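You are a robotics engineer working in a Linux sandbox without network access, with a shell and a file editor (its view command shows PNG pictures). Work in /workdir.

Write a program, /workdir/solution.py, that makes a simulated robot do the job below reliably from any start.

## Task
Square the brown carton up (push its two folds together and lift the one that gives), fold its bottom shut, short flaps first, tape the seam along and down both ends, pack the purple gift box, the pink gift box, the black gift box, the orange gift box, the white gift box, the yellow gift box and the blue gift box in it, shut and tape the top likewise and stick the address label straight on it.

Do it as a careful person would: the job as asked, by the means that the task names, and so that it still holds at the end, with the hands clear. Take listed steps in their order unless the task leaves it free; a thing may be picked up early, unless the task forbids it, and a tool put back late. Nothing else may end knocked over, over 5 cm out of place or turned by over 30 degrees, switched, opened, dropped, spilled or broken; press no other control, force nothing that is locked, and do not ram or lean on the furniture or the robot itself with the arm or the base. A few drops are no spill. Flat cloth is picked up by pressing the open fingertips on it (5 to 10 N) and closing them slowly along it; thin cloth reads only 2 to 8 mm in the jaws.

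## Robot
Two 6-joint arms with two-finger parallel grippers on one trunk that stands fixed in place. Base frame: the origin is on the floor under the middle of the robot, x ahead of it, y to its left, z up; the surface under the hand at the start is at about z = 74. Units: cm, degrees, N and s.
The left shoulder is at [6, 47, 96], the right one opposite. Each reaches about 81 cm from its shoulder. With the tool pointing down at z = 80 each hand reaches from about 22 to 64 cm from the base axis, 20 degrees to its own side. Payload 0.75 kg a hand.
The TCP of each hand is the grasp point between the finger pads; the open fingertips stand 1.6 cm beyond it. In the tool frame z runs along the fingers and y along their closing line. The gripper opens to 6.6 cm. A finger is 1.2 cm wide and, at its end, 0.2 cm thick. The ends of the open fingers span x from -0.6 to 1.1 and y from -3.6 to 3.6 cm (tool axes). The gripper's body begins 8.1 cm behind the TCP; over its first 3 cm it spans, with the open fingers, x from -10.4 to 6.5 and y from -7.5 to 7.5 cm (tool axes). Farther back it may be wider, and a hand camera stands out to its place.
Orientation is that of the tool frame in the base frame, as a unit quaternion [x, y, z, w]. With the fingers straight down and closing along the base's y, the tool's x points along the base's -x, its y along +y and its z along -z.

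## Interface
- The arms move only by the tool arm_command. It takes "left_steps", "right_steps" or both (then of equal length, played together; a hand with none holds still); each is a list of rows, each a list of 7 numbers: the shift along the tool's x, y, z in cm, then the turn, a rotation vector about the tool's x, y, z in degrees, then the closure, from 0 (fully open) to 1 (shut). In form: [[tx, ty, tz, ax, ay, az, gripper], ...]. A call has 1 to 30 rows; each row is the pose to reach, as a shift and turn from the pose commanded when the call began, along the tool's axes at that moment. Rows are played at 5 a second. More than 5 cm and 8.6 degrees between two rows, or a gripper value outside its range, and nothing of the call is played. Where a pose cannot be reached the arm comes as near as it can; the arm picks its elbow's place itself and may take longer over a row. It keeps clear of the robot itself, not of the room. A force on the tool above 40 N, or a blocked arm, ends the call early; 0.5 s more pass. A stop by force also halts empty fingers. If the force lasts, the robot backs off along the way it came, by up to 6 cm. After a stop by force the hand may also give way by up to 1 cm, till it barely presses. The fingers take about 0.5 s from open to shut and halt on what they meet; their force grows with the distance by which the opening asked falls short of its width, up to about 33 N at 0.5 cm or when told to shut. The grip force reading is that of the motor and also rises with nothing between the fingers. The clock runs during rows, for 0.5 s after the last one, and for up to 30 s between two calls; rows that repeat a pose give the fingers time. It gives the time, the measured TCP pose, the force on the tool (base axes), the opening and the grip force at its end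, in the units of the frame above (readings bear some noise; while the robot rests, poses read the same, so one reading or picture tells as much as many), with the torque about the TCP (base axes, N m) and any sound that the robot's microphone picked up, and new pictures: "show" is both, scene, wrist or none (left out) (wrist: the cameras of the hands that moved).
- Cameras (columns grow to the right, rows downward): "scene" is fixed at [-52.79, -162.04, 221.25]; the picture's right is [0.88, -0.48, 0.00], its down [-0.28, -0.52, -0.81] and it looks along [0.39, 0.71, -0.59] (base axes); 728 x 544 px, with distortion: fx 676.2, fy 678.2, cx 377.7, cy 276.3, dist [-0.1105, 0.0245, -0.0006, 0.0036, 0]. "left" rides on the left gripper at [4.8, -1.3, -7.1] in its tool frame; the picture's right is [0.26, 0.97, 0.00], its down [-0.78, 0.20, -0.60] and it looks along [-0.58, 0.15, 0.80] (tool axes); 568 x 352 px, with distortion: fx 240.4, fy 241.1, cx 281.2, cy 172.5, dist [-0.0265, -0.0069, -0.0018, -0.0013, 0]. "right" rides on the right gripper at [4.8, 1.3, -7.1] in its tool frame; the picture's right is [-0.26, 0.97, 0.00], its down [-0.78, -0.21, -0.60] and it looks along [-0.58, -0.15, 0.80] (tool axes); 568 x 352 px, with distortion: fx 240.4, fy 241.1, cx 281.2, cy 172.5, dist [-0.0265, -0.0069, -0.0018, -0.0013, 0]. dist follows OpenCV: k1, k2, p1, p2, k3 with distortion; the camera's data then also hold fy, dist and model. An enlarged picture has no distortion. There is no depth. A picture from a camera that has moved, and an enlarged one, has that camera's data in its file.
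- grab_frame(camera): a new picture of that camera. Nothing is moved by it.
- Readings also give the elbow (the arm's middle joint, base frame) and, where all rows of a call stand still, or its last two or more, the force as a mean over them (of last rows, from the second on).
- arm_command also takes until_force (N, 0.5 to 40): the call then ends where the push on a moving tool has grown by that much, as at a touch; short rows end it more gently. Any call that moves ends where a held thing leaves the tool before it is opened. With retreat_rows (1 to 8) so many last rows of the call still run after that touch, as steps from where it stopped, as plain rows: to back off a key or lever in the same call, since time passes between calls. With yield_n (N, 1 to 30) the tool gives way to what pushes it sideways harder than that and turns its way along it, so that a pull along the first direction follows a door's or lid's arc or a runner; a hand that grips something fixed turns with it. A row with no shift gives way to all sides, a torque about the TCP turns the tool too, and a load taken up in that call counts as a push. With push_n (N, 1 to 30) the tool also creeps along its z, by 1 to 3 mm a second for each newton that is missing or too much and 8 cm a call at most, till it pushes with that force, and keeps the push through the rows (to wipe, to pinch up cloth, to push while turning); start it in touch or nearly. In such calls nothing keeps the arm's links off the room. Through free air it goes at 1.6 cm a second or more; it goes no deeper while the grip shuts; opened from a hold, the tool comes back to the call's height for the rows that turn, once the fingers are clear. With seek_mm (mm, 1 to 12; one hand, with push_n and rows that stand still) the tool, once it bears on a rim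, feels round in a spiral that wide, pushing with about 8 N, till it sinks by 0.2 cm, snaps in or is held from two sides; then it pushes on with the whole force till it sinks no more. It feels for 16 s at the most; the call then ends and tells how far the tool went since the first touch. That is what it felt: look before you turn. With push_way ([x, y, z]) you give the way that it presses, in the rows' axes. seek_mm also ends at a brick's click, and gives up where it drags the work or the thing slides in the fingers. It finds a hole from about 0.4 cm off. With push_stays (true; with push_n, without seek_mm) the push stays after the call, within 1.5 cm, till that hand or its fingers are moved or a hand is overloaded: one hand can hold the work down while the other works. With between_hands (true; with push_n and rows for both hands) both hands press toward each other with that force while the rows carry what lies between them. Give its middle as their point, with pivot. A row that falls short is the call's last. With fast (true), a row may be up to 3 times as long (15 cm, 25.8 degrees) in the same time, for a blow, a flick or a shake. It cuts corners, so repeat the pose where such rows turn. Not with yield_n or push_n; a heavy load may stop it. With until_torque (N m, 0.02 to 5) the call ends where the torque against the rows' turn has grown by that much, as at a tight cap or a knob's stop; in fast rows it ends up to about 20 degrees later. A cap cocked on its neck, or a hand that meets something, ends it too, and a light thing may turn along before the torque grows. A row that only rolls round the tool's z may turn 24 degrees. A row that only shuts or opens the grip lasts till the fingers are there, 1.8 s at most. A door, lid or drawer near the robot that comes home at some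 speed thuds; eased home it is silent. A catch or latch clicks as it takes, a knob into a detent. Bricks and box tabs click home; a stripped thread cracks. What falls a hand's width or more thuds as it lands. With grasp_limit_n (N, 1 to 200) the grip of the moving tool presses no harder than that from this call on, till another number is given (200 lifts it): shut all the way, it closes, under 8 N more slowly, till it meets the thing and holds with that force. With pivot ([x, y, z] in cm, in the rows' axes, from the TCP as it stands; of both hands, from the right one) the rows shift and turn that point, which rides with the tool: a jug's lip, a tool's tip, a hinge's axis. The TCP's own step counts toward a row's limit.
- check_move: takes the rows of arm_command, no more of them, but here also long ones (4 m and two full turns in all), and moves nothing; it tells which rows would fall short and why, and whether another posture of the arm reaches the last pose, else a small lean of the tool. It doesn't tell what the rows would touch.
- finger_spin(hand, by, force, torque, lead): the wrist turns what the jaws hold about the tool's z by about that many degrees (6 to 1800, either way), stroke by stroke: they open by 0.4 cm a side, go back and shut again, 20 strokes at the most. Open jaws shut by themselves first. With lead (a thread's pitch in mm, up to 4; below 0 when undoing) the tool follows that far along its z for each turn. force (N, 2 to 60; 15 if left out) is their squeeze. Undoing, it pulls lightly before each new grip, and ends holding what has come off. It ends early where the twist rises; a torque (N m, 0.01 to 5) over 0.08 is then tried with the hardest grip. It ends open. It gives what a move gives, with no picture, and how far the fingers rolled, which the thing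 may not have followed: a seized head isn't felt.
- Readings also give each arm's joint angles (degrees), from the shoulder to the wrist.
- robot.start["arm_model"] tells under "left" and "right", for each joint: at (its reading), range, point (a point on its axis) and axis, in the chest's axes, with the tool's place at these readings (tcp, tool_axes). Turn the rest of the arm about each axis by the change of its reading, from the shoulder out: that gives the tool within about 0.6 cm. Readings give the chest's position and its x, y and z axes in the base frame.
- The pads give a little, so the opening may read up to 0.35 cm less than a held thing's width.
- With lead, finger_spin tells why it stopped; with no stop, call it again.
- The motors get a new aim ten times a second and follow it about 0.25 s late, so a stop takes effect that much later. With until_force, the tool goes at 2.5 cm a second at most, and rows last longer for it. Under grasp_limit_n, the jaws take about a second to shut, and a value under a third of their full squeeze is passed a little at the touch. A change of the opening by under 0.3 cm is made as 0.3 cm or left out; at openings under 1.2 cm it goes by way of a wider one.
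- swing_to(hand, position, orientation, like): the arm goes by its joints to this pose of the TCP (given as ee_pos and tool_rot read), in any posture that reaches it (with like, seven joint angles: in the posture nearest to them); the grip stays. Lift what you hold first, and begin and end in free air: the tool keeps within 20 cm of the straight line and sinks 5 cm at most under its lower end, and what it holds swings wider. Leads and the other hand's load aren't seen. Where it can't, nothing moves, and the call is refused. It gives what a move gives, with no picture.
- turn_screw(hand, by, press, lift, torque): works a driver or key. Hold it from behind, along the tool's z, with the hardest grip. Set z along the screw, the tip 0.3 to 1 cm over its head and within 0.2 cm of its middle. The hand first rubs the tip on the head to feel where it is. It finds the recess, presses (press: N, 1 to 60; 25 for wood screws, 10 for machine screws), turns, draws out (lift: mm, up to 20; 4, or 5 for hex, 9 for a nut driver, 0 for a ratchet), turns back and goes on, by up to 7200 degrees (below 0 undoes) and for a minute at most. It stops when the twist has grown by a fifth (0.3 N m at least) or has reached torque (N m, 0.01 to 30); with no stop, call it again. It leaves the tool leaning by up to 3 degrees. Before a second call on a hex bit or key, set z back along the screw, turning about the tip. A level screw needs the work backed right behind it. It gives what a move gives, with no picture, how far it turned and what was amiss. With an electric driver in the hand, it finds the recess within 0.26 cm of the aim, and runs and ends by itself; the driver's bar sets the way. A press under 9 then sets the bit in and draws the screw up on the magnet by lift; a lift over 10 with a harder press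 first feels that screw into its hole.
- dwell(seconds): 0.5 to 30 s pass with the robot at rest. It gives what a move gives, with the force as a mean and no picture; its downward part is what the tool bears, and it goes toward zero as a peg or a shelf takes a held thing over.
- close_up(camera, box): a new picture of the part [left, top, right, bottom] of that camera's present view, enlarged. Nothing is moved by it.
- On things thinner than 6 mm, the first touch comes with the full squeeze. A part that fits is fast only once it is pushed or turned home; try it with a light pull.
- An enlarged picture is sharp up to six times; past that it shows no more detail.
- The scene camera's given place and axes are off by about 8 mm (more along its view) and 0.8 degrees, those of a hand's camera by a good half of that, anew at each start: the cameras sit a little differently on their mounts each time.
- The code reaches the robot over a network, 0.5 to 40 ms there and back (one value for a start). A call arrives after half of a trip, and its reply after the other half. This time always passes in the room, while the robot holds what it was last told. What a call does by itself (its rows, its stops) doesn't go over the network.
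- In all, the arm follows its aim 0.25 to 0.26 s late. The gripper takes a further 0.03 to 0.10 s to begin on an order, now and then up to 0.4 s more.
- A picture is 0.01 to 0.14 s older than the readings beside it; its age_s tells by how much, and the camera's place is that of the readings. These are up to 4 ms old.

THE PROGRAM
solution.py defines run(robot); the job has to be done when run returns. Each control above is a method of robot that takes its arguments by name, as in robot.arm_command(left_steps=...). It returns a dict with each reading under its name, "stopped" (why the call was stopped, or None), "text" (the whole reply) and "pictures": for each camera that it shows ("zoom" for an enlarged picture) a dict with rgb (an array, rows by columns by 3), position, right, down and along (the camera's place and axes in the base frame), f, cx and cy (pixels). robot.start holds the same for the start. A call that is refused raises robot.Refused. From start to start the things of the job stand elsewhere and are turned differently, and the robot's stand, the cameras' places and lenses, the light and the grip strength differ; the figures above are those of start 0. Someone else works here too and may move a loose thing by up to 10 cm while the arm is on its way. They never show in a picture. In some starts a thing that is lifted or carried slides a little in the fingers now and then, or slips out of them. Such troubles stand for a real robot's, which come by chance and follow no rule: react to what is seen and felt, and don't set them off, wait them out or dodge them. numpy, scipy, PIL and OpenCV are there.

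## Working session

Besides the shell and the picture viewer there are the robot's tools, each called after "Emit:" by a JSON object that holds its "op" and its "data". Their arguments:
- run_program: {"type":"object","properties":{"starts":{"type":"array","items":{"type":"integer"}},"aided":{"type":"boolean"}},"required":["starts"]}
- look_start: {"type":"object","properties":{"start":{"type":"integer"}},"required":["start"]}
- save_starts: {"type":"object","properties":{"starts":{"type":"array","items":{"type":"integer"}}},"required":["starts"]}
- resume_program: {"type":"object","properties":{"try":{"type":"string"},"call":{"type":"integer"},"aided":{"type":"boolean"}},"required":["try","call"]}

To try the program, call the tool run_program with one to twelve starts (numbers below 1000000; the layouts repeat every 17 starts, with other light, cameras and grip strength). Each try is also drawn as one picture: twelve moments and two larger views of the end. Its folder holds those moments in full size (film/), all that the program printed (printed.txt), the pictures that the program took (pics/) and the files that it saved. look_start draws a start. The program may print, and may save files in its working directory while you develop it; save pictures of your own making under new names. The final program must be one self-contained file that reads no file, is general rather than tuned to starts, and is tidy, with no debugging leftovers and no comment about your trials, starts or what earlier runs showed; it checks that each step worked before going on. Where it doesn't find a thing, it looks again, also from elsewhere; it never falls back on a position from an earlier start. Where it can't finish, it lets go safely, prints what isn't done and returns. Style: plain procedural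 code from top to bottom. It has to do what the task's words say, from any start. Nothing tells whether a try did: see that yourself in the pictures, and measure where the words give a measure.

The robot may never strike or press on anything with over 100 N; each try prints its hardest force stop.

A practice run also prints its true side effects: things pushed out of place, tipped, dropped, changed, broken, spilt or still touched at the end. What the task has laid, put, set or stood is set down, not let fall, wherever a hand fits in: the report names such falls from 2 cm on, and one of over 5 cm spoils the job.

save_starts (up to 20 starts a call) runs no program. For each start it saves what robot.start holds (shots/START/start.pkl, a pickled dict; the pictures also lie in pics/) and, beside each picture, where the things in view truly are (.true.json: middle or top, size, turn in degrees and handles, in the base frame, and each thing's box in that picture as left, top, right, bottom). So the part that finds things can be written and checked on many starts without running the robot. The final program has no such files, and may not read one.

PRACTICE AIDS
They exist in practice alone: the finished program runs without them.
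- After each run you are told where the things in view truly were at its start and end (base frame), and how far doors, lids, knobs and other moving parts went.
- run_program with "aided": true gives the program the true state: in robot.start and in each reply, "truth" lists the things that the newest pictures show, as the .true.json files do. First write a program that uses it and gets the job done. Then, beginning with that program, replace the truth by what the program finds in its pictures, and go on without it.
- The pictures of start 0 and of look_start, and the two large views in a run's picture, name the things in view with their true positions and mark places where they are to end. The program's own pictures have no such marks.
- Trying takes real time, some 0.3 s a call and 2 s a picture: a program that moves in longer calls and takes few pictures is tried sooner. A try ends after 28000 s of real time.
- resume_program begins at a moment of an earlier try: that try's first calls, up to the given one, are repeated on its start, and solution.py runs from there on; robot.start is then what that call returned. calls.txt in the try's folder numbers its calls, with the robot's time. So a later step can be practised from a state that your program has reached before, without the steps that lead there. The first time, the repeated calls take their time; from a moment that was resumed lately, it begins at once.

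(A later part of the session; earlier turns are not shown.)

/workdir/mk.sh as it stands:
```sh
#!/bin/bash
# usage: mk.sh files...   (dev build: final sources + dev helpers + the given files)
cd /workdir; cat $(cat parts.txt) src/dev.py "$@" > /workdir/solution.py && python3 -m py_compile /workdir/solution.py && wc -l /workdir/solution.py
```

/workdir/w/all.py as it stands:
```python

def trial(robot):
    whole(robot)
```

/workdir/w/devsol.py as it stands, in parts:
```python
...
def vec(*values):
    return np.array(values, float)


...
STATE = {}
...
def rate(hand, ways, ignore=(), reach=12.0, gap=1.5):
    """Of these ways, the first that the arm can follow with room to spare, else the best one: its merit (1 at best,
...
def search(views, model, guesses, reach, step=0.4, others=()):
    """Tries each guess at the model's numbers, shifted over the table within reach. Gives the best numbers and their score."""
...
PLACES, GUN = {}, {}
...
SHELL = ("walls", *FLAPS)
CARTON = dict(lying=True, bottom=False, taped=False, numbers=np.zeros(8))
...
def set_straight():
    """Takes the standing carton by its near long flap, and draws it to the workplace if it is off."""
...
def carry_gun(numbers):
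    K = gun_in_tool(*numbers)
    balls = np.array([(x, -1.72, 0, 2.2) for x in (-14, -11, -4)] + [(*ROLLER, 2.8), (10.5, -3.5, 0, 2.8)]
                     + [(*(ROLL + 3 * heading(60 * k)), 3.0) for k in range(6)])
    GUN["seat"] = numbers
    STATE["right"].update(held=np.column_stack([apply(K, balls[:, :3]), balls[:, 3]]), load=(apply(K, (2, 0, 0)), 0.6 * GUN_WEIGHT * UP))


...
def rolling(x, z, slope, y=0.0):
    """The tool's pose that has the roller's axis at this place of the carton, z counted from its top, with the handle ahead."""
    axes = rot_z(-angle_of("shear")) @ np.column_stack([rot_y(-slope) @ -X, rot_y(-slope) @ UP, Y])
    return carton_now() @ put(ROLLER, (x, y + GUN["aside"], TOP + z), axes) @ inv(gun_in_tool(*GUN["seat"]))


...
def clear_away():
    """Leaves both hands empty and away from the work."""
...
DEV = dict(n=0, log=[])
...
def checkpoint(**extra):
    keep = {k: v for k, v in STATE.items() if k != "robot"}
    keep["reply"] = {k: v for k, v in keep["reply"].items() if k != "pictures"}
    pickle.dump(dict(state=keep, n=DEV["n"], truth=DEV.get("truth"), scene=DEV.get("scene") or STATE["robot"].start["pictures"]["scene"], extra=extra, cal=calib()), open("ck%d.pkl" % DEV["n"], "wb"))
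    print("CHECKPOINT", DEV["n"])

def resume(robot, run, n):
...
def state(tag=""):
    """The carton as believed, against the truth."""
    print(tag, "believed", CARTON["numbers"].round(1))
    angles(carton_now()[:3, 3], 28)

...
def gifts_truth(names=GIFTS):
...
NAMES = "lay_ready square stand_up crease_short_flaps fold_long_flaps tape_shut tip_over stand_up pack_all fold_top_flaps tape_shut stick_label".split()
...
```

View /workdir/runs/164_start433/s485.png

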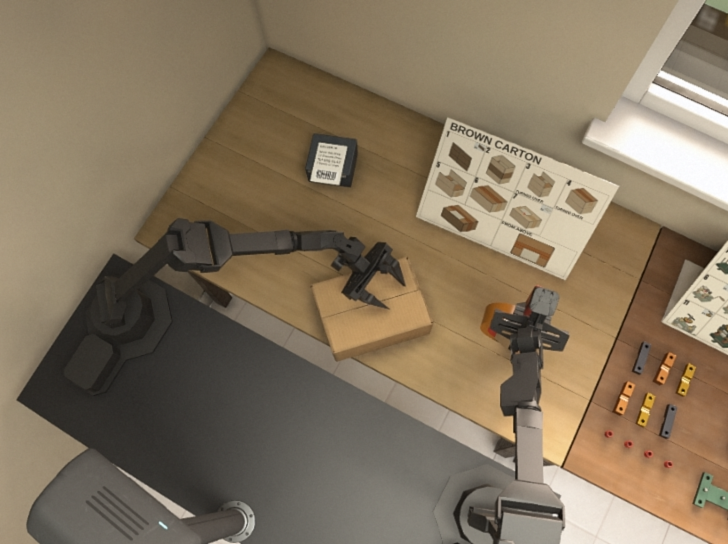

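```bash
cd /workdir && cat > w/t434.py <<'EOF'
import sys, os, glob, re; sys.path.insert(0,'/workdir/w')
import devsol as S
from devsol import *
class R: Refused=Exception
rows=[]
for d in sorted(glob.glob('/workdir/runs/1[4-6]*_start*')):
    run,start=re.match(r'.*/(\d+)_start(\d+)',d).groups()
    if not os.path.exists(d+'/printed.txt'): continue
    txt=open(d+'/printed.txt').read()
    for tag in ('== 4 fold_long_flaps','== 9 fold_top_flaps'):
        m=re.search(re.escape(tag)+r' t=\d+ CHECKPOINT (\d+)',txt)
        if not m or not os.path.exists(d+'/ck%s.pkl'%m.group(1)): continue
        DEV["start"]=start
        try: resume(R,int(run),int(m.group(1)))
        except Exception as e: print(d,e); continue
        GUN["aside"]=0.0
        carry_gun(vec(143,0.8,1.2,0,0))
        out=[]
        for x0 in (-16,-15,-14.3):
            stroke = [rolling(x0, -4.8, 88), rolling(-9.3, -4.8, 88), rolling(-9, 0, 78), rolling(12, 0, 78)]
            ways=[[rolling(x0+x, z, 88)] + stroke for x, z in ((-1.5, -1), (-1, -3), (0, -4.5))]
            out.append(rate("right",ways,(*SHELL,"left"))[0])
        print(run,start,tag[5:14],CARTON["numbers"][:4].round(1),round(STATE["edge"],1),np.round(out,2))
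EOF
python3 w/t434.py | sort -k1,1 | awk '{print}' | head -120
```

```text
140 312 fold_long [ 36.9  -3.3 -49.4   2.1] 24.5 [0.97 0.97 0.97]
140 312 fold_top_ [ 36.9  -2.2 -49.   -2.2] 24.5 [0.57 0.82 0.98]
140 319 fold_long [ 36.6  -2.5 -50.7   2.9] 19.5 [0.97 0.97 0.97]
140 319 fold_top_ [ 37.2  -3.  -50.4  -2.8] 19.5 [0.83 0.98 0.98]
140 320 fold_long [ 36.8  -3.5 -49.9  -0.2] 24.5 [0.97 0.97 0.97]
140 320 fold_top_ [ 36.1  -3.5 -48.3  -1.7] 24.5 [0.09 0.44 0.67]
140 321 fold_long [ 36.3  -2.8 -50.5   2.6] 24.5 [0.97 0.97 0.97]
140 321 fold_top_ [ 37.   -3.2 -49.7  -2.4] 24.5 [0.7  0.93 0.97]
140 322 fold_long [ 36.5  -2.6 -50.1   2.6] 20.5 [0.97 0.97 0.97]
140 322 fold_top_ [ 36.4  -2.3 -48.   -2.2] 20.5 [0.18 0.55 0.73]
140 323 fold_long [ 36.6  -3.1 -50.1   1.6] 16.0 [0.97 0.97 0.97]
140 323 fold_top_ [ 36.6  -3.7 -50.   -2.1] 16.0 [0.58 0.83 0.97]
140 324 fold_long [ 36.3  -2.6 -50.    2.3] 20.5 [0.97 0.97 0.97]
140 324 fold_top_ [ 36.8  -2.8 -48.5  -2.2] 20.5 [0.45 0.74 0.9 ]
140 325 fold_long [ 36.8  -2.1 -50.1   2.8] 21.0 [0.97 0.97 0.97]
140 325 fold_top_ [ 36.6  -3.2 -49.5  -2.3] 21.0 [0.51 0.78 0.94]
140 326 fold_long [ 36.3  -2.6 -50.7   1.8] 24.5 [0.97 0.97 0.97]
140 326 fold_top_ [ 36.6  -3.4 -48.4  -2.5] 24.5 [0.3  0.65 0.8 ]
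140 327 fold_long [ 37.2  -2.3 -51.4   1.6] 29.5 [0.97 0.97 0.97]
140 327 fold_top_ [ 38.1  -3.5 -51.3  -2.5] 29.5 [0.97 0.98 0.98]
141 330 fold_long [ 36.8  -2.  -51.1   1.9] 18.0 [0.97 0.97 0.97]
141 330 fold_top_ [ 37.   -2.7 -50.6  -2.8] 18.0 [0.8  0.98 0.98]
141 331 fold_long [ 36.7  -2.4 -52.5   1.8] 23.5 [0.97 0.97 0.97]
141 331 fold_top_ [ 36.   -2.2 -47.8  -3. ] 23.5 [-0.08  0.27  0.53]
141 332 fold_long [ 37.2  -3.1 -52.1   2.2] 17.5 [0.97 0.97 0.97]
141 332 fold_top_ [ 37.2  -2.9 -50.1  -2.1] 17.5 [0.83 0.97 0.97]
141 333 fold_long [ 36.2  -2.4 -51.5   1.7] 24.0 [0.97 0.97 0.97]
141 333 fold_top_ [ 36.2  -2.9 -49.3  -1.9] 24.0 [0.27 0.63 0.79]
141 334 fold_long [ 36.7  -2.3 -49.5   2.6] 18.0 [0.97 0.97 0.97]
141 335 fold_long [ 36.3  -2.  -52.4   1.8] 16.0 [0.97 0.97 0.97]
141 335 fold_top_ [ 37.5  -3.1 -48.4  -3. ] 16.0 [0.7  0.93 0.98]
141 336 fold_long [ 36.6  -1.6 -51.2   1.5] 18.5 [0.97 0.97 0.97]
141 336 fold_top_ [ 37.   -2.8 -49.5  -3. ] 18.5 [0.69 0.91 0.98]
141 337 fold_long [ 36.8  -3.2 -51.5   2.2] 24.5 [0.97 0.97 0.97]
141 337 fold_top_ [ 36.   -3.  -51.5  -2.2] 24.5 [0.51 0.79 0.95]
141 338 fold_long [ 36.   -2.3 -50.9   1.3] 23.5 [0.97 0.97 0.97]
141 338 fold_top_ [ 35.5  -2.2 -47.5  -2.5] 23.5 [-0.31 -0.    0.24]
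141 339 fold_long [ 37.2  -3.2 -51.1   1.9] 21.0 [0.97 0.97 0.97]
141 339 fold_top_ [ 37.2  -2.5 -49.6  -1.8] 21.0 [0.79 0.98 0.98]
145 334 fold_top_ [ 36.1  -1.9 -47.9  -2.8] 18.0 [-0.01  0.34  0.6 ]
146 334 fold_top_ [ 36.1  -2.2 -47.5  -2.5] 18.0 [-0.08  0.27  0.53]
148 407 fold_long [ 37.1  -2.5 -52.6   2.4] 20.0 [0.97 0.97 0.97]
151 407 fold_top_ [ 37.1  -3.1 -49.1  -2.1] 20.0 [0.71 0.94 0.98]
153 412 fold_long [ 36.1  -1.8 -52.8   2. ] 18.5 [0.97 0.97 0.97]
153 417 fold_long [ 36.7  -2.4 -52.2   2.5] 19.5 [0.97 0.97 0.97]
153 417 fold_top_ [ 37.3  -3.1 -49.4  -2.1] 19.5 [0.81 0.98 0.98]
164 421 fold_long [ 36.5  -2.3 -51.7   2.3] 20.0 [0.97 0.97 0.97]
164 421 fold_top_ [ 37.2  -2.8 -49.   -2.3] 20.0 [0.7  0.93 0.98]
164 426 fold_long [ 36.3  -2.4 -50.6   2.6] 20.0 [0.97 0.97 0.97]
164 426 fold_top_ [ 35.4  -2.9 -48.   -2.1] 20.0 [-0.29  0.02  0.26]
164 430 fold_long [ 36.9  -3.5 -50.4   1.6] 20.5 [0.97 0.97 0.97]
164 430 fold_top_ [ 36.7  -2.6 -47.4  -3.1] 20.5 [0.19 0.56 0.73]
164 431 fold_long [ 36.   -2.5 -51.4   1.7] 24.5 [0.97 0.97 0.97]
164 431 fold_top_ [ 36.9  -2.8 -48.4  -2.3] 24.5 [0.5  0.77 0.94]
164 432 fold_long [ 37.4  -3.8 -51.7   2.2] 19.5 [0.97 0.97 0.97]
164 432 fold_top_ [ 37.7  -2.6 -50.2  -1.5] 19.5 [0.97 0.98 0.98]
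164 433 fold_long [ 36.4  -2.  -51.6   2.1] 23.0 [0.97 0.97 0.97]
164 433 fold_top_ [ 35.4  -2.8 -44.9  -2.5] 23.0 [-0.59 -0.37 -0.16]
164 434 fold_long [ 36.8  -2.5 -51.7   2.4] 19.5 [0.97 0.97 0.97]
164 434 fold_top_ [ 37.3  -3.1 -49.8  -2.6] 19.5 [0.8  0.98 0.98]
164 435 fold_long [ 36.3  -2.4 -50.8   1.8] 24.0 [0.97 0.97 0.97]
164 435 fold_top_ [ 37.3  -2.9 -48.1  -1.8] 24.0 [0.68 0.9  0.98]
164 436 fold_long [ 36.6  -2.4 -50.8   1.5] 17.5 [0.97 0.97 0.97]
164 436 fold_top_ [ 36.1  -2.3 -49.5  -2.6] 17.5 [0.21 0.57 0.75]
164 437 fold_long [ 36.4  -2.1 -51.7   2.3] 16.0 [0.97 0.97 0.97]
164 437 fold_top_ [ 36.8  -2.7 -48.7  -2.4] 16.0 [0.46 0.75 0.91]
164 438 fold_long [ 36.1  -2.4 -52.6   2.1] 20.0 [0.97 0.97 0.97]
164 438 fold_top_ [ 36.6  -2.5 -47.7  -2.3] 20.0 [0.24 0.62 0.76]
164 439 fold_long [ 37.   -3.  -50.6   1.3] 24.5 [0.97 0.97 0.97]
164 439 fold_top_ [ 36.6  -3.3 -50.3  -2.3] 24.5 [0.63 0.86 0.97]
```

```bash
cd /workdir && cat src/pack.py; grep -n "stopped\|LOST" -B3 -A6 runs/164_start436/printed.txt | cut -c1-200 | sed -n '1,60p'
```

```text
# ---------------------------------------------------------------- packing

# Places in the carton, and the layer. They leave room for the right short flap to swing down.
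BERTHS = ((-4.6, 3.2, 0), (-4.6, -3.2, 0), (2.0, 3.2, 0), (2.0, -3.2, 0), (-5.5, 3.2, 1), (-5.5, -3.2, 1), (-0.2, 0.0, 1))
FLOOR = 3 * BOARD - HALF[2]


def splay_ways(flap):
    """A shut hand bends a long flap outward from inside."""
    ways = []
    for slope, slant, flip in [(slope, slant, flip) for slope in (8, 14) for slant in (0, 0.2, 0.35) for flip in (1, -1)]:
        axes = tool_axes(lean(inward(flap), slope) + slant * inward("lefthand"), flip * inward("lefthand"))
        way = [put(TIP, place, axes) for place in on_flap(flap, np.linspace(22, -85, 12), 6.5, -3.0, -1)]
        ways.append([shifted(way[0], 5 * UP)] + way + [shifted(way[-1], 13 * UP)])
    return ways


def splay_long_flaps():
    """Bends both long flaps outward at once, to make room for the hands."""
    for hand in HANDS:
        fingers(hand, 1.0)
    left, right = set_out_both(dict(left=splay_ways("far"), right=splay_ways("near")), ("walls", "near", "far"), gap=0.8)
    move(left[1:-1], right[1:-1], cm=1.0)
    call("dwell", seconds=4)
    move(left[-1], right[-1])
    expect(near=-42, far=-42)
    inspect(near=(-70, 10), far=(-70, 10))


def ways_in(hand, B):
    """A gift box's ways from over the open carton to B. It leans toward the shoulder, and slides to the left at the last."""
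    C = carton_now()
    axis, beside = np.cross(UP, SHOULDER[hand] - C[:3, 3]), B[:3, 3] + 1.5 * C[:3, 0]
    places = [C[:3, 3] + 14.5 * UP, vec(*(0.6 * beside + 0.4 * C[:3, 3])[:2], C[2, 3] + 6), beside + 4.8 * UP, beside + UP, B[:3, 3] + UP]
    return [[pose(place + 0.05 * tilt * UP, turn(axis, tilt) @ B[:3, :3])
             for place, tilt in zip(places, (last + more, last + more / 3, last + more / 5, last, last))]
            for last in (0, 4, 8, 12) for more in (10, 22)]


def berth_pose(name):
    x, y, layer = BERTHS[GIFTS.index(name)]
    return carton_now() @ pose((x, y, FLOOR + layer * GIFT[2]))


def packing_grip(name):
    """The hand and the slope that suit both the gift box's place and its berth best, after their merit."""
    hand = hand_for(name)
    fingers(hand, 0.2)
    stand_aside(other(hand), carton_now()[None, :3, 3])
    setting = lambda slope: rate(hand, setting_ways(hand, inv(gift_grip(slope, 0)), berth_pose(name), ways_in), reach=8, gap=0.8)[0]
    merits = [(min(rate(hand, grasp_ways(name, slope), [name], gap=0.8)[0], 0.5) + min(setting(slope), 0.3) - abs(slope) / 300, hand, slope)
              for slope in SLOPES[:5]]
    return max(merits)


def lies_in(hand, name):
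    """Notes how the carton has shifted, and tells if the gift box shows in its berth; if not, it is looked for on the table."""
    for bearing, tilt in ((0, 5), (60, 20), (-60, 20)):
        views = glance(peek(hand, berth_pose(name)[:3, 3], bearing, tilt, distance=34))
        B = berth_pose(name)
        model = lambda x: gift_at(shifted(B, x[:3]) @ pose((0, 0, 0), rot_z(x[3])))
        share = max(fit_edges(views, model, (*shift, 0), (1, 1, 0.5, 8), (12, 8, 5, 3), others=blocks_but([name]))[2]
                    for shift in disc(1.5, 1.5))
        print("packed", name, round(share, 2))
        if share > 0.35:
            ROOM.update({gift: gift_at(berth_pose(gift)) for gift in GIFTS if gift not in PLACES})
            return True
    PLACES[name] = vec(*B[:2, 3], 0)
    find_again(hand, name, [], fallen=True)
    return False


def pack(name):
    for attempt in range(7):
        merit, hand, slope = packing_grip(name) if len(PLACES[name]) == 3 else (-1, None, None)
        if merit < 0:
            move_aside(name, [])
            merit, hand, slope = packing_grip(name)
        K = take_gift(hand, name, slope)
        if K is not None and set_gift(hand, name, K, berth_pose(name), ways_in) and lies_in(hand, name):
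            return
    raise Trouble("could not pack the %s" % title(name))


def pack_all():
    splay_long_flaps()
    for name in GIFTS:
        pack(name)
    for name in GIFTS:
        del ROOM[name]
    inspect()
1-CHECKPOINT 42
2-== 0 lay_ready t=129 CHECKPOINT 76
3:stopped: stopped in row 8 (left hand): the force on the tool changed by as much as was asked; the commanded pose now lies on the row's line, as far along as the tool got
4-inspect [ 38.5   6.6 -69.7  -3.   -1.1  -1.1   1.7   0.1] [np.float64(0.6), np.float64(0.49), np.float64(0.24), np.float64(0.44)]
5-== 1 square t=188 CHECKPOINT 111
6-inspect [ 36.6  -2.8 -49.9   1.4   2.3  -1.1  -1.2  -0.8] [np.float64(0.68), np.float64(0.18)]
7-== 2 stand_up t=217 CHECKPOINT 127
8-inspect [ 36.5  -2.6 -49.6   1.5  -1.   -2.1  98.7  99.6] [np.float64(0.69)]
9-== 3 crease_short_flaps t=248 CHECKPOINT 141
--
42-inspect [ 36.8  -3.4 -51.6  -2.6 -41.9 -44.3  -1.   -1.1] [np.float64(0.66)]
43-glance [ 37.4  -2.7 -50.2  -2.7 -42.7 -44.6  -1.1  -1.6] 0.67
44-packed purple 0.88
45:stopped: stopped in row 6 (left hand): the force on the tool passed its limit at 51 N (the readings are from after the stop); the commanded pose is now the measured one
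46-glance [ 36.9  -3.  -50.9  -2.5 -45.1 -42.8  -3.4  -1.2] 0.63
47-packed pink 0.79
48-glance [ 36.5  -2.6 -50.9  -2.7 -42.4 -42.9  -1.   -1. ] 0.74
49-packed black 0.7
50-glance [ 36.5  -2.5 -50.6  -2.4 -45.  -43.   -1.   -1.1] 0.76
51-packed orange 0.7
```

```bash
cd /workdir && cat src/gifts.py; grep -n "" runs/164_start436/calls.txt | sed -n '280,310p' | cut -c1-200
```

```text
# ---------------------------------------------------------------- gift boxes

GIFT_SQUEEZE = 16
SLOPES = (0, -15, 15, -30, 30, -42, 42, -52)


def lying_about(but=()):
    """The solids of the things on the table, which may hide something."""
    return solids_at({name: place for name, place in PLACES.items() if name not in but}) + stand_solids()


def look_around(hand, name, reach, style):
    """Further views of a thing's place: by this hand, and by the scene camera with the arms out of its way, as far as they are free."""
    point = vec(*PLACES[name][:2], TABLE + 2)
    views = [peek(hand, point, *style, distance=33)]
    if name in GIFTS and in_carton(point, reach - 3):
        views += [peek(hand, carton_now()[:3, 3], style[0] + bearing, tilt, distance=36) for bearing, tilt in ((0, 3), (70, 18), (-70, 18))]
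    for arm in HANDS:
        if reach > 15 and not STATE[arm]["busy"]:
            views.append(peek(arm, point, -style[0], 20, distance=40))
            stand_aside(arm, point + disc(12, 6))
    return views + [zoom(point, reach + 5)]


def gifts_near(views, name, reach, carton, fallen):
    """The places of the loose gift boxes around where this one was. After a fall it may lie on its side, or in the carton."""
    was, lies = PLACES[name][:2], {tuple(PLACES[name][3:])}
    loose = [gift for gift in GIFTS if gift in PLACES and np.hypot(*(PLACES[gift][:2] - was)) < reach + 3]
    lies |= {tuple(PLACES[gift][3:]) for gift in loose} | ({(), (1,)} if fallen else set())
    if fallen and in_carton(was, reach):
        lies |= {(tipped, 4 * BOARD + layer * GIFT[2]) for tipped in (0, 1) for layer in range(3)}
    packed = [gift for gift in GIFTS if gift not in PLACES and max(map(len, lies)) > 1]
    found = find_gifts(views, loose + packed, lying_about(but=loose) + carton, was, reach, sorted(lies))
    return {gift: found[gift] for gift in loose if gift in found}


def find_again(hand, name, views, fallen=False):
    """Finds a thing where it was or near there; failing that it looks from elsewhere. Tells how far it has moved."""
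    was, carton = PLACES[name][:2], sum((ROOM.get(part, []) for part in SHELL), [])
    rounds = ((2.0, None), (13, None if name in GIFTS else (-30, 20, 0)), (15, (0, 10, 0)), (20, (70, 30, 60)), (70, (-70, 30, -60)))
    for reach, style in rounds[2 * fallen:]:
        if style:
            views = views + look_around(hand, name, reach, style)
        if name in GIFTS:
            found = gifts_near(views, name, reach, carton, fallen or reach > 15)
        elif name == "gun" and (fallen or reach > 15):
            found = {name: find_fallen_gun(views, lying_about(but=[name]) + carton) if reach > 15 else None}
        else:
            found = {name: find(views, name, lying_about(but=[name]) + carton, was, reach)}
        if found.get(name) is not None:
            for thing, place in found.items():
                note(thing, place)
            return np.hypot(*(PLACES[name][:2] - was))
    raise Trouble("the %s is not to be found" % title(name))


def still_there(hand, name, views):
    """Looks once more at a thing that the hand is poised over, and tells if it has stayed within 2 cm of its place."""
    poised = STATE[hand]["q"]
    if find_again(hand, name, views) > 2.0:
        return False
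    if STATE[hand]["q"] is not poised:
        travel(hand, poised)
    return True


def title(name):
    return name + " gift box" if name in GIFTS else dict(gun="tape gun", feeder="label feeder").get(name, name)


def gift_grip(slope, quarter, twist=0.0):
    """The tool's pose on a gift box, in the box's frame; the hand leans by `slope` to the side of its camera."""
    return put((0.25, 0, 0.8), (0, 0, GIFT[2] - 1.2), rot_z(90 * quarter + twist) @ rot_y(180 + slope))


def from_above(T, height):
    return [shifted(T, height * UP), T]


def grasp_ways(name, slope, twist=0):
    """The ways to a gift box, along the fingers, and up. A grip that is askew by `twist` turns the box on by as much before it rises."""
    x, y, yaw, *lie = PLACES[name]
    ways, depth = [], 8.0 * in_carton((x, y))
    for quarter, turned in [(quarter, turned) for quarter in range(4) for turned in (0, 180)[:1 + any(lie[:1])]]:
        T, last = (gift_pose(x, y, yaw + turned + more, *lie) @ gift_grip(slope, quarter, twist) for more in (0, twist))
        ways.append([shifted(T, UP - (6 + depth) * T[:3, 2]), shifted(T, 0.5 * UP - 2.5 * T[:3, 2]),
                     T, last, shifted(last, 7 * UP - depth * T[:3, 2])])
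    return ways


def held_gift(hand, expected):
    """The pose of the gift box in the tool's frame, as the hand's camera shows it; None if the hand holds none."""
    if not 3.2 < opening(hand) < 5.6:
        return None
    T, view = at(hand), look(hand)
    held = lambda x: pose((x[0], 0, x[1])) @ expected @ pose((0, 0, 0), turn(expected[1, :3], x[2]))
    numbers, _, share = fit_edges([view], lambda x: gift_at(T @ held(x)), (0, 0, 0), (0.6, 0.5, 6), (20, 12, 7, 4, 3))
    return held(numbers) if share > 0.25 else expected


def close_on(hand, name, slope, twist=0):
    """Shuts the hand on a gift box, and gives its way; None if the box lies otherwise than thought or is in the fingers' way."""
    fingers(hand, 0.0)
    set_out(hand, grasp_ways(name, slope, twist), [name], gap=0.8)
    if not still_there(hand, name, [look(hand)]):
        return None
    askew = lambda way: np.linalg.norm(rotvec(goal(hand)[:3, :3].T @ way[0][:3, :3]))
    way = min(grasp_ways(name, slope, twist), key=askew)
    if askew(way) > 20:
        return None
    if move(**{hand: way[:3]}, cm=1.5) and lag(hand)[2] < 0.9:
        fingers(hand, 1.0, 5, grasp_limit_n=GIFT_SQUEEZE)
        return way
    move(**{hand: way[0]})
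    find_again(hand, name, [], fallen=True)
    return None


def take_gift(hand, name, slope):
    """Picks the gift box up, and gives its pose in the tool's frame; None if it does not sit squarely in the fingers."""
    way = close_on(hand, name, slope)
    if way is None:
        return None
    if 3.2 < opening(hand) < 5.15:
        move(**{hand: way[4]})
        K = held_gift(hand, inv(gift_grip(slope, 0)))
        if K is not None:
            STATE[hand]["held"] = np.array([(*apply(K, (x, y, z)), 1.2) for x in (-1.5, 1.5) for y in (-1.5, 1.5) for z in (1.1, 2.7)])
            STATE[hand]["gift"] = name, K
            del PLACES[name], ROOM[name]
            return K
    let_go(hand, 0.0)
    find_again(hand, name, [], fallen=True)
    return None


def turn_gift(hand, name, slope, twist):
    """Turns a gift box where it stands with a grip that is askew, which is too weak to carry it by."""
    way = close_on(hand, name, slope, twist)
    if way is not None:
        move(**{hand: shifted(way[3], 0.2 * UP)}, degrees=3)
        let_go(hand, 0.0)
        PLACES[name] = PLACES[name] + twist * (np.arange(len(PLACES[name])) == 2)
        find_again(hand, name, [look(hand)])


def let_go(hand, closure, rise=8.0):
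    fingers(hand, closure)
    STATE[hand].update(held=np.zeros((0, 4)), load=None, gift=None)
    move(**{hand: shifted(goal(hand), rise * UP)}, cm=2.0)


def ways_down(hand, B):
    return [from_above(shifted(B, UP), 6)]


def setting_ways(hand, K, B, approach):
    """The tool's ways to set a gift box down at B, whichever side comes first; `approach` gives the box's, to 1 cm above."""
    return [[P @ pose((0, 0, 0), rot_z(90 * quarter)) @ inv(K) for P in way] for way in approach(hand, B) for quarter in range(4)]


def set_gift(hand, name, K, B, approach):
    """Sets the held gift box down at this pose. Tells if it stayed in the hand till then; if not, it is looked for."""
    merit, _, way, q = rate(hand, setting_ways(hand, K, B, approach), reach=8, gap=0.8)
    if merit < -1.2:
        raise Trouble("the %s hand cannot set the %s down" % (hand, title(name)))
    STATE[hand]["halted"] = B
    travel(hand, q)
    seen = held_gift(hand, K)
    if seen is not None:
        way = [T @ K @ inv(seen) for T in way]
        if move(**{hand: way}, cm=1.5):
            T = shifted(way[-1], -lag(hand).clip(-0.5, 0.5) * (1, 1, 0))
            move(**{hand: shifted(T, -1.35 * UP)}, cm=0.6)
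    kept = opening(hand) > 3.2
    let_go(hand, 0.1, 3.5)
    move(**{hand: [T for T in way[::-1] if T[2, 3] > goal(hand)[2, 3]]})
    if not kept:
        print("LOST", name)
        PLACES[name] = vec(*STATE[hand]["halted"][:2, 3], 0)
        find_again(hand, name, [], fallen=True)
    return kept


def free_spots(hand, name, busy):
    """Places on the table that are free and handy for this hand, the nearest first."""
    spots = PLAN[::8, ::8].reshape(-1, 3) + TABLE * UP
    room = ruler(blocks_but((name, "table")) + busy)(np.column_stack([spots + 6 * UP, np.full(len(spots), 3.0)])).min(0)
    out = np.linalg.norm((spots - SHOULDER[hand])[:, :2], axis=1)
    good = (room > 4.5) & (spots[:, 0] > STATE["edge"] + 5) & (out > 26) & (out < 56) & (np.abs(spots[:, 1]) < 53)
    cost = np.linalg.norm(spots[:, :2] - PLACES[name][:2], axis=1) + 3 * np.maximum(out - 46, 0) - 3 * np.minimum(room, 7)
    return spots[good][np.argsort(cost[good])]


def hand_for(name):
    return HANDS[int(PLACES[name][1] < -0.8)]


def roomiest_grip(name):
    """The hand, the slope and the twist with the most room at this gift box. Slopes beyond the usual ones take a tipped box from above."""
    def merit(grip):
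        hand, slope, twist = grip
        room = rate(hand, grasp_ways(name, slope, twist), (name, other(hand)), gap=0.8)[0]
        return min(room, 0.6 if slope in SLOPES else 0.2) - abs(slope) / 500

    hands, tipped = HANDS if in_carton(PLACES[name]) else [hand_for(name)], any(PLACES[name][3:4])
    for hand in hands:
        fingers(hand, 0.0)
    square_ = max(((hand, slope, 0) for hand in hands for slope in SLOPES + (75, 90, 105, -75, -90, -105) * tipped), key=merit)
    if tipped or merit(square_) > -0.1:
        return square_
    return max([square_] + [(hand, slope, twist) for hand in hands for slope in SLOPES for twist in (12, -12, 20, -20)], key=merit)


def move_aside(name, busy):
    """Puts a gift box upright on a free and handy place, off these blocks. One that lies on its side where the hand
    has no room to lean is first brought out as it lies."""
    for attempt in range(7):
        fence_off_neighbour(np.clip(PLACES[name][1] - 5, -72, -62))
        hand, slope, twist = roomiest_grip(name)
        if rate(hand, grasp_ways(name, slope, twist), [name], gap=0.8)[0] < 0.5:
            stand_aside(other(hand), vec(*PLACES[name][:2], TABLE)[None])
        if twist:
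            turn_gift(hand, name, slope, twist)
            continue
        lies = [(0,)] if slope in SLOPES else [(-45, 1), (-135, 1)]
        places = [vec(*spot_[:2], bearing_of(spot_ - SHOULDER[hand]) + yaw, *tipped)
                  for spot_ in free_spots(hand, name, busy)[:40] for yaw, *tipped in lies]
        grips = [gift_pose(*place) @ gift_grip(slope if slope in SLOPES else min(SLOPES), quarter)
                 for place in places for quarter in range(4)]
        room, number = rate(hand, [from_above(T, 7) for T in grips], [name])[:2]
        if room < 0:
            raise Trouble("there is no room for the %s" % title(name))
        K = take_gift(hand, name, slope)
        if K is not None and set_gift(hand, name, K, gift_pose(*places[number // 4]), ways_down):
            note(name, places[number // 4])
            find_again(hand, name, [look(hand)])
            if len(PLACES[name]) == 3:
                return
    raise Trouble("could not move the %s" % title(name))
280:280 463.7 s arm_command
281:281 465.7 s swing_to
282:282 465.7 s grab_frame
283:283 468.4 s swing_to
284:284 468.4 s grab_frame
285:285 468.6 s close_up
286:286 471.4 s arm_command
287:287 473.2 s swing_to
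288:288 475.5 s arm_command
289:289 477.4 s swing_to
290:290 477.4 s grab_frame
291:291 479.2 s arm_command
292:292 481.3 s arm_command
293:293 482.4 s arm_command
294:294 482.4 s grab_frame
295:295 485.2 s swing_to
296:296 487.0 s swing_to
297:297 488.0 s swing_to
298:298 488.0 s grab_frame
299:299 492.1 s arm_command
300:300 493.2 s arm_command
301:301 494.3 s arm_command
302:302 495.2 s arm_command
303:303 497.3 s arm_command
304:304 498.4 s swing_to
305:305 498.4 s grab_frame
306:306 498.5 s close_up
307:307 500.2 s arm_command
308:308 501.0 s swing_to
309:309 503.4 s arm_command
310:310 504.9 s swing_to
```

```bash
cd /workdir && cat > w/x4.py <<'EOF'

def trial(robot):
    resume(robot, 164, 438)
    state("before")
    set_straight()
    state("after")
    gifts_truth()
    for k, step in list(enumerate(NAMES))[9:]:
        globals()[step]()
        print("==", k, step, "t=%d" % STATE["reply"]["time_s"], end=" "); checkpoint(step=k + 1)
    clear_away()
    print("ALL DONE")
EOF
./mk.sh w/all.py w/x4.py; sed -n '255,345p' runs/164_start436/calls.txt | awk '{printf "%s:%s:%s  ", $1,$2,$4} NR%6==0{print ""}'; grep -n "CHECKPOINT" runs/164_start436/printed.txt
```

```text
2849 /workdir/solution.py
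255:415.5:swing_to  256:415.5:grab_frame  257:415.6:close_up  258:418.5:arm_command  259:420.1:swing_to  260:422.6:swing_to  
261:423.9:swing_to  262:424.9:arm_command  263:426.2:arm_command  264:428.3:arm_command  265:434.8:arm_command  266:436.5:arm_command  
267:437.9:arm_command  268:439.4:arm_command  269:441.2:swing_to  270:441.2:grab_frame  271:443.1:swing_to  272:443.1:grab_frame  
273:443.3:close_up  274:445.6:arm_command  275:446.7:arm_command  276:448.9:swing_to  277:451.6:swing_to  278:457.5:arm_command  
279:462.0:dwell  280:463.7:arm_command  281:465.7:swing_to  282:465.7:grab_frame  283:468.4:swing_to  284:468.4:grab_frame  
285:468.6:close_up  286:471.4:arm_command  287:473.2:swing_to  288:475.5:arm_command  289:477.4:swing_to  290:477.4:grab_frame  
291:479.2:arm_command  292:481.3:arm_command  293:482.4:arm_command  294:482.4:grab_frame  295:485.2:swing_to  296:487.0:swing_to  
297:488.0:swing_to  298:488.0:grab_frame  299:492.1:arm_command  300:493.2:arm_command  301:494.3:arm_command  302:495.2:arm_command  
303:497.3:arm_command  304:498.4:swing_to  305:498.4:grab_frame  306:498.5:close_up  307:500.2:arm_command  308:501.0:swing_to  
309:503.4:arm_command  310:504.9:swing_to  311:506.1:swing_to  312:506.1:grab_frame  313:508.4:arm_command  314:509.1:swing_to  
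315:509.9:swing_to  316:510.8:arm_command  317:512.5:swing_to  318:512.5:grab_frame  319:512.6:close_up  320:514.6:arm_command  
321:515.4:swing_to  322:517.8:arm_command  323:519.6:swing_to  324:519.6:grab_frame  325:521.5:arm_command  326:523.6:arm_command  
327:524.7:arm_command  328:524.7:grab_frame  329:527.0:swing_to  330:528.1:swing_to  331:529.4:swing_to  332:529.4:grab_frame  
333:533.4:arm_command  334:534.6:arm_command  335:536.3:arm_command  336:537.2:arm_command  337:539.4:arm_command  338:540.4:swing_to  
339:540.4:grab_frame  340:540.5:close_up  341:542.2:arm_command  342:542.9:swing_to  343:544.9:arm_command  344:546.8:swing_to  
345:548.5:swing_to  1:CHECKPOINT 42
2:== 0 lay_ready t=129 CHECKPOINT 76
5:== 1 square t=188 CHECKPOINT 111
7:== 2 stand_up t=217 CHECKPOINT 127
9:== 3 crease_short_flaps t=248 CHECKPOINT 141
11:== 4 fold_long_flaps t=272 CHECKPOINT 154
37:== 5 tape_shut t=392 CHECKPOINT 243
39:== 6 tip_over t=415 CHECKPOINT 257
41:== 7 stand_up t=443 CHECKPOINT 273
59:== 8 pack_all t=698 CHECKPOINT 456
62:== 9 fold_top_flaps t=777 CHECKPOINT 487
87:== 10 tape_shut t=886 CHECKPOINT 571
92:== 11 stick_label t=977 CHECKPOINT 647
```

Emit:
{"op": "resume_program", "data": {"try": "164_start433", "call": 438, "aided": true}}

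```text
start 433: the program ran to its end; ended at 1150 s after 317 calls; force stops 0; side effects: none; picture: runs/165_start433/film.png
truly, at the start (base frame, cm): purple gift box middle [31.1, 24.6, 75.9], turned 59.0 degrees; brown carton inside top [34.8, 1.6, 82.8], turned -80.0 degrees; pink gift box middle [30.6, 40.3, 75.9], turned 74.0 degrees; black gift box middle [39.9, 22.8, 75.9], turned 163.0 degrees; orange gift box middle [41.1, 42.5, 75.9], turned 170.0 degrees; white gift box middle [44.6, -48.5, 75.9], turned -71.0 degrees; yellow gift box middle [40.5, -56.2, 75.9], turned 9.0 degrees; blue gift box middle [73.1, -49.1, 75.9], turned -163.0 degrees; address label middle [65.3, 25.1, 81.5], turned -71.0 degrees; brown carton back bottom flap middle [32.8, -15.9, 75.2], turned to 0.0 degrees (shut 90.0, open 0.0); brown carton back wall middle [42.1, -14.4, 75.2], turned to 178.0 degrees (shut 90.0, open 0.0); brown carton front bottom flap middle [30.0, 0.8, 74.2], turned to 0.0 degrees (shut 90.0, open 0.0); brown carton left bottom flap middle [29.8, 4.3, 74.9], turned to 0.0 degrees (shut 90.0, open 0.0); brown carton back top flap middle [51.3, -12.8, 75.2], turned to 0.0 degrees (shut 90.0, open 0.0); brown carton left wall middle [38.7, 5.8, 74.9], turned to 2.0 degrees (shut 90.0, open 0.0); brown carton left top flap middle [47.5, 7.3, 74.9], turned to 0.0 degrees (shut 90.0, open 0.0)
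truly, at the end (base frame, cm): brown carton middle [43.9, 2.6, 79.2], turned -46.0 degrees; address label middle [40.7, -1.1, 84.5], turned -136.0 degrees; brown carton left top flap middle [32.5, 2.2, 83.9], turned to 90.0 degrees (shut 90.0, open 0.0); brown carton left wall middle [29.4, 5.2, 79.2], turned to 87.7 degrees (shut 90.0, open 0.0); brown carton front top flap middle [40.8, -0.4, 84.3], turned to 90.2 degrees (shut 90.0, open 0.0); brown carton back wall middle [31.8, -9.9, 79.2], turned to 92.3 degrees (shut 90.0, open 0.0); brown carton back top flap middle [34.9, -6.9, 84.3], turned to 90.1 degrees (shut 90.0, open 0.0); red tape gun middle [47.0, -33.6, 76.9], turned 9.0 degrees; brown carton right top flap middle [43.3, -9.5, 82.9], turned to 103.2 degrees (shut 90.0, open 0.0); brown carton right wall middle [46.3, -12.5, 79.2], turned to 87.7 degrees (shut 90.0, open 0.0); label feeder middle [67.8, 25.9, 77.7], turned -71.0 degrees; red spring middle [36.7, -67.0, 75.0], turned -90.0 degrees
truly, parts that move: brown carton back bottom flap turns from 90 (shut) to 0 (open) degrees: 0 at the start, -4.5 to 90.5 on the way, 90 at the end; brown carton back wall turns from 90 (shut) to 0 (open) degrees: 178 at the start, 45 to 178 on the way, 92.3 at the end; brown carton front bottom flap turns from 90 (shut) to 0 (open) degrees: 0 at the start, -1.5 to 90.5 on the way, 90 at the end; brown carton left bottom flap turns from 90 (shut) to 0 (open) degrees: 0 at the start, 0 to 162.7 on the way, 89.7 at the end; brown carton back top flap turns from 90 (shut) to 0 (open) degrees: 0 at the start, -83.6 to 90.6 on the way, 90.1 at the end; brown carton left wall turns from 90 (shut) to 0 (open) degrees: 2 at the start, 2 to 135 on the way, 87.7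 at the end; brown carton left top flap turns from 90 (shut) to 0 (open) degrees: 0 at the start, 0 to 100.1 on the way, 90 at the end; brown carton front top flap turns from 90 (shut) to 0 (open) degrees: 0 at the start, -79.4 to 90.3 on the way, 90.2 at the end
```

```bash
cd /workdir && cp final_v163.py solution.py; cut -c1-260 runs/165_start433/printed.txt | grep -v "^ *$"
```

```text
before believed [ 35.8  -3.1 -44.3  -2.5 -46.6 -42.4   0.3  -0.6]
    439 C ([42.8, 2.5, 79.2], -46.0, 90); bT -47; bW 92; fT -43; i ([36.6, -3.5, 74.8], -46.0, None); lT 0; lW 87; rT 0
inspect [ 36.5  -3.3 -47.2  -2.6 -47.2 -42.9   1.   -0.2] [np.float64(0.67)]
after believed [ 36.5  -3.3 -47.2  -2.6 -47.2 -42.9   1.   -0.2]
    454 C ([43.4, 2.5, 79.2], -48.0, 90); bT -47; bW 92; fT -43; i ([37.0, -3.3, 74.8], -48.0, None); lT 0; lW 87; rT 0
   in C: pur [-4.3  4.2 -2.6] y-1 t0; pin [-4.4 -2.5 -2.6] y1 t0; bla [ 2.9  4.3 -2.7] y0 t6; ora [ 2.6 -2.9 -2.7] y0 t5; whi [-5.6  5.1  1.2] y3 t0; yel [-5.2 -2.5  1.2] y2 t0; blu [-0.1  0.3  1.2] y0 t2 (array([ 0.3,  0.4, -4.4]), -48.0)
glance [ 36.5  -3.1 -46.4  -2.5 -47.4 -44.2  98.8 102.8] 0.72
glance [ 36.4  -2.9 -46.5  -2.5  87.3  89.   97.9 102.9] 0.65
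== 9 fold_top_flaps t=786 CHECKPOINT 482
gun [144.1   0.9   1.2   0.1   0. ] 0.7 0.79
gun [143.5   0.9   1.1  -0.1   0.4] 0.3 0.77
   press -9.6 -4.9 [-2.3  0.  -0. ] 2.22
   press -9.6 -3.0 [-2.  -0.4 -0.4] 2.26
   press -9.0 -3.0 [-2.2 -0.1 -0.2] 2.29
   press -8.7 -3.0 [-2.4 -0.1  0. ] 2.29
   press -8.7 -1.2 [-2.  -0.3 -0.4] 2.29
   press -8.1 -1.2 [-2.6 -0.1 -0.1] 2.33
gun [144.    1.    1.1  -0.    1.7] 1.0 0.82
gun [143.7   1.    1.1  -0.1   1.8] 0.8 0.85
glance [ 36.4  -2.9 -46.1  -2.4  91.3  90.4  98.3 102.9] 0.81
glance [ 36.4  -2.9 -46.2  -2.3  91.3  90.   97.7 102.5] 0.75
glance [ 36.4  -3.  -46.4  -1.8  89.5  85.8  97.5 102.9] 0.62
   slope (2, 8) 0.968571920975647
gun [145.    1.2   1.4   0.3  -1.8] 0.2 0.68
   press 13.0 -0.7 [0.9 0.8 1.1] 2.18
   press 12.3 -0.7 [1.5 0.9 1.6] 2.18
   press 13.0 -1.4 [1.3 0.7 0.6] 2.18
   press 12.5 -1.4 [1.6 0.7 0.5] 2.18
   press 12.5 -1.4 [1.6 0.7 0.5] 2.18
   press 12.5 -2.9 [1.5 0.6 0.5] 2.26
   press 12.5 -4.6 [1.3 0.7 0.4] 2.26
   press 12.1 -4.6 [1.7 0.7 0.3] 2.26
   press 12.1 -5.9 [1.5 0.8 0.3] 2.29
gun [147.8   1.    1.   -1.2  -2.7] 0.2 0.62
inspect [ 36.6  -3.2 -46.3  -2.4  92.2  90.3  97.5 102.9] [np.float64(0.68)]
tape {'left': False, 'corner': True, 'right': True, 'top': np.True_}
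glance [ 36.8  -3.2 -46.8  -1.2  87.1  91.1  97.  103.6] 0.56
gun [141.9   0.8   1.2   0.1  -0.2] 0.7 0.82
gun [141.5   0.9   1.2  -0.2   0. ] 0.8 0.81
   press -9.6 -4.9 [-2.4 -0.1 -0. ] 2.22
   press -9.2 -4.9 [-2.5 -0.   0.1] 2.26
   press -9.2 -3.0 [-1.8 -0.2 -0.4] 2.29
   press -8.5 -3.0 [-2.3 -0.1 -0.1] 2.29
   press -8.1 -3.0 [-2.8 -0.1  0.1] 2.29
   press -8.1 -1.2 [-2.6 -0.3 -0.4] 2.33
gun [142.8   0.9   1.2  -0.    1.7] 1.4 0.87
gun [148.    0.4   1.4   0.2   1.7] 0.5 0.57
glance [ 36.7  -3.1 -46.9  -2.4  92.2  84.4  97.5 103. ] 0.58
glance [ 36.7  -3.1 -46.9  -2.4  92.2  88.8  97.4 102.8] 0.61
glance [ 36.6  -3.1 -46.8  -1.8  90.   86.   96.8 102.8] 0.64
   slope (2, 8) 0.9689278485541332
gun [148.9   1.    1.6   0.4  -0.2] 0.5 0.15
gun [138.5   1.1   1.6  -0.5  -0.4] 0.2 0.68
   press 13.0 -2.0 [1.  0.6 0.6] 2.18
   press 12.3 -2.0 [1.5 0.7 0.6] 2.22
   press 11.9 -2.0 [1.9 0.8 0.6] 2.26
   press 11.9 -2.0 [1.8 0.9 0.4] 2.26
   press 11.9 -2.9 [1.6 0.9 0.6] 2.29
   press 11.6 -2.9 [1.7 0.8 0.5] 2.33
   press 11.6 -4.6 [1.7 0.9 0.5] 2.33
   press 11.6 -5.9 [1.5 0.8 0.4] 2.33
   press 11.1 -5.9 [1.9 0.9 0.2] 2.33
gun [140.4   0.8   1.2  -0.3  -1.6] 0.2 0.57
inspect [ 37.   -3.5 -47.   -2.6  85.2  91.6  97.4 102.9] [np.float64(0.57)]
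tape {'left': True, 'corner': True, 'right': True, 'top': np.True_}
== 10 tape_shut t=1051 CHECKPOINT 677
style (22, 0, 1) 0.97
label [ 0.  -0.1 -0.6  0.9 12.3  0.1  0.4] 0.95
inspect [ 37.   -3.3 -46.1  -2.2  89.   89.8  97.1 103.1] [np.float64(0.63)]
lies [-0.2 -0.1 -0.1 -1.9] 0.91
== 11 stick_label t=1141 CHECKPOINT 747
ALL DONE
```

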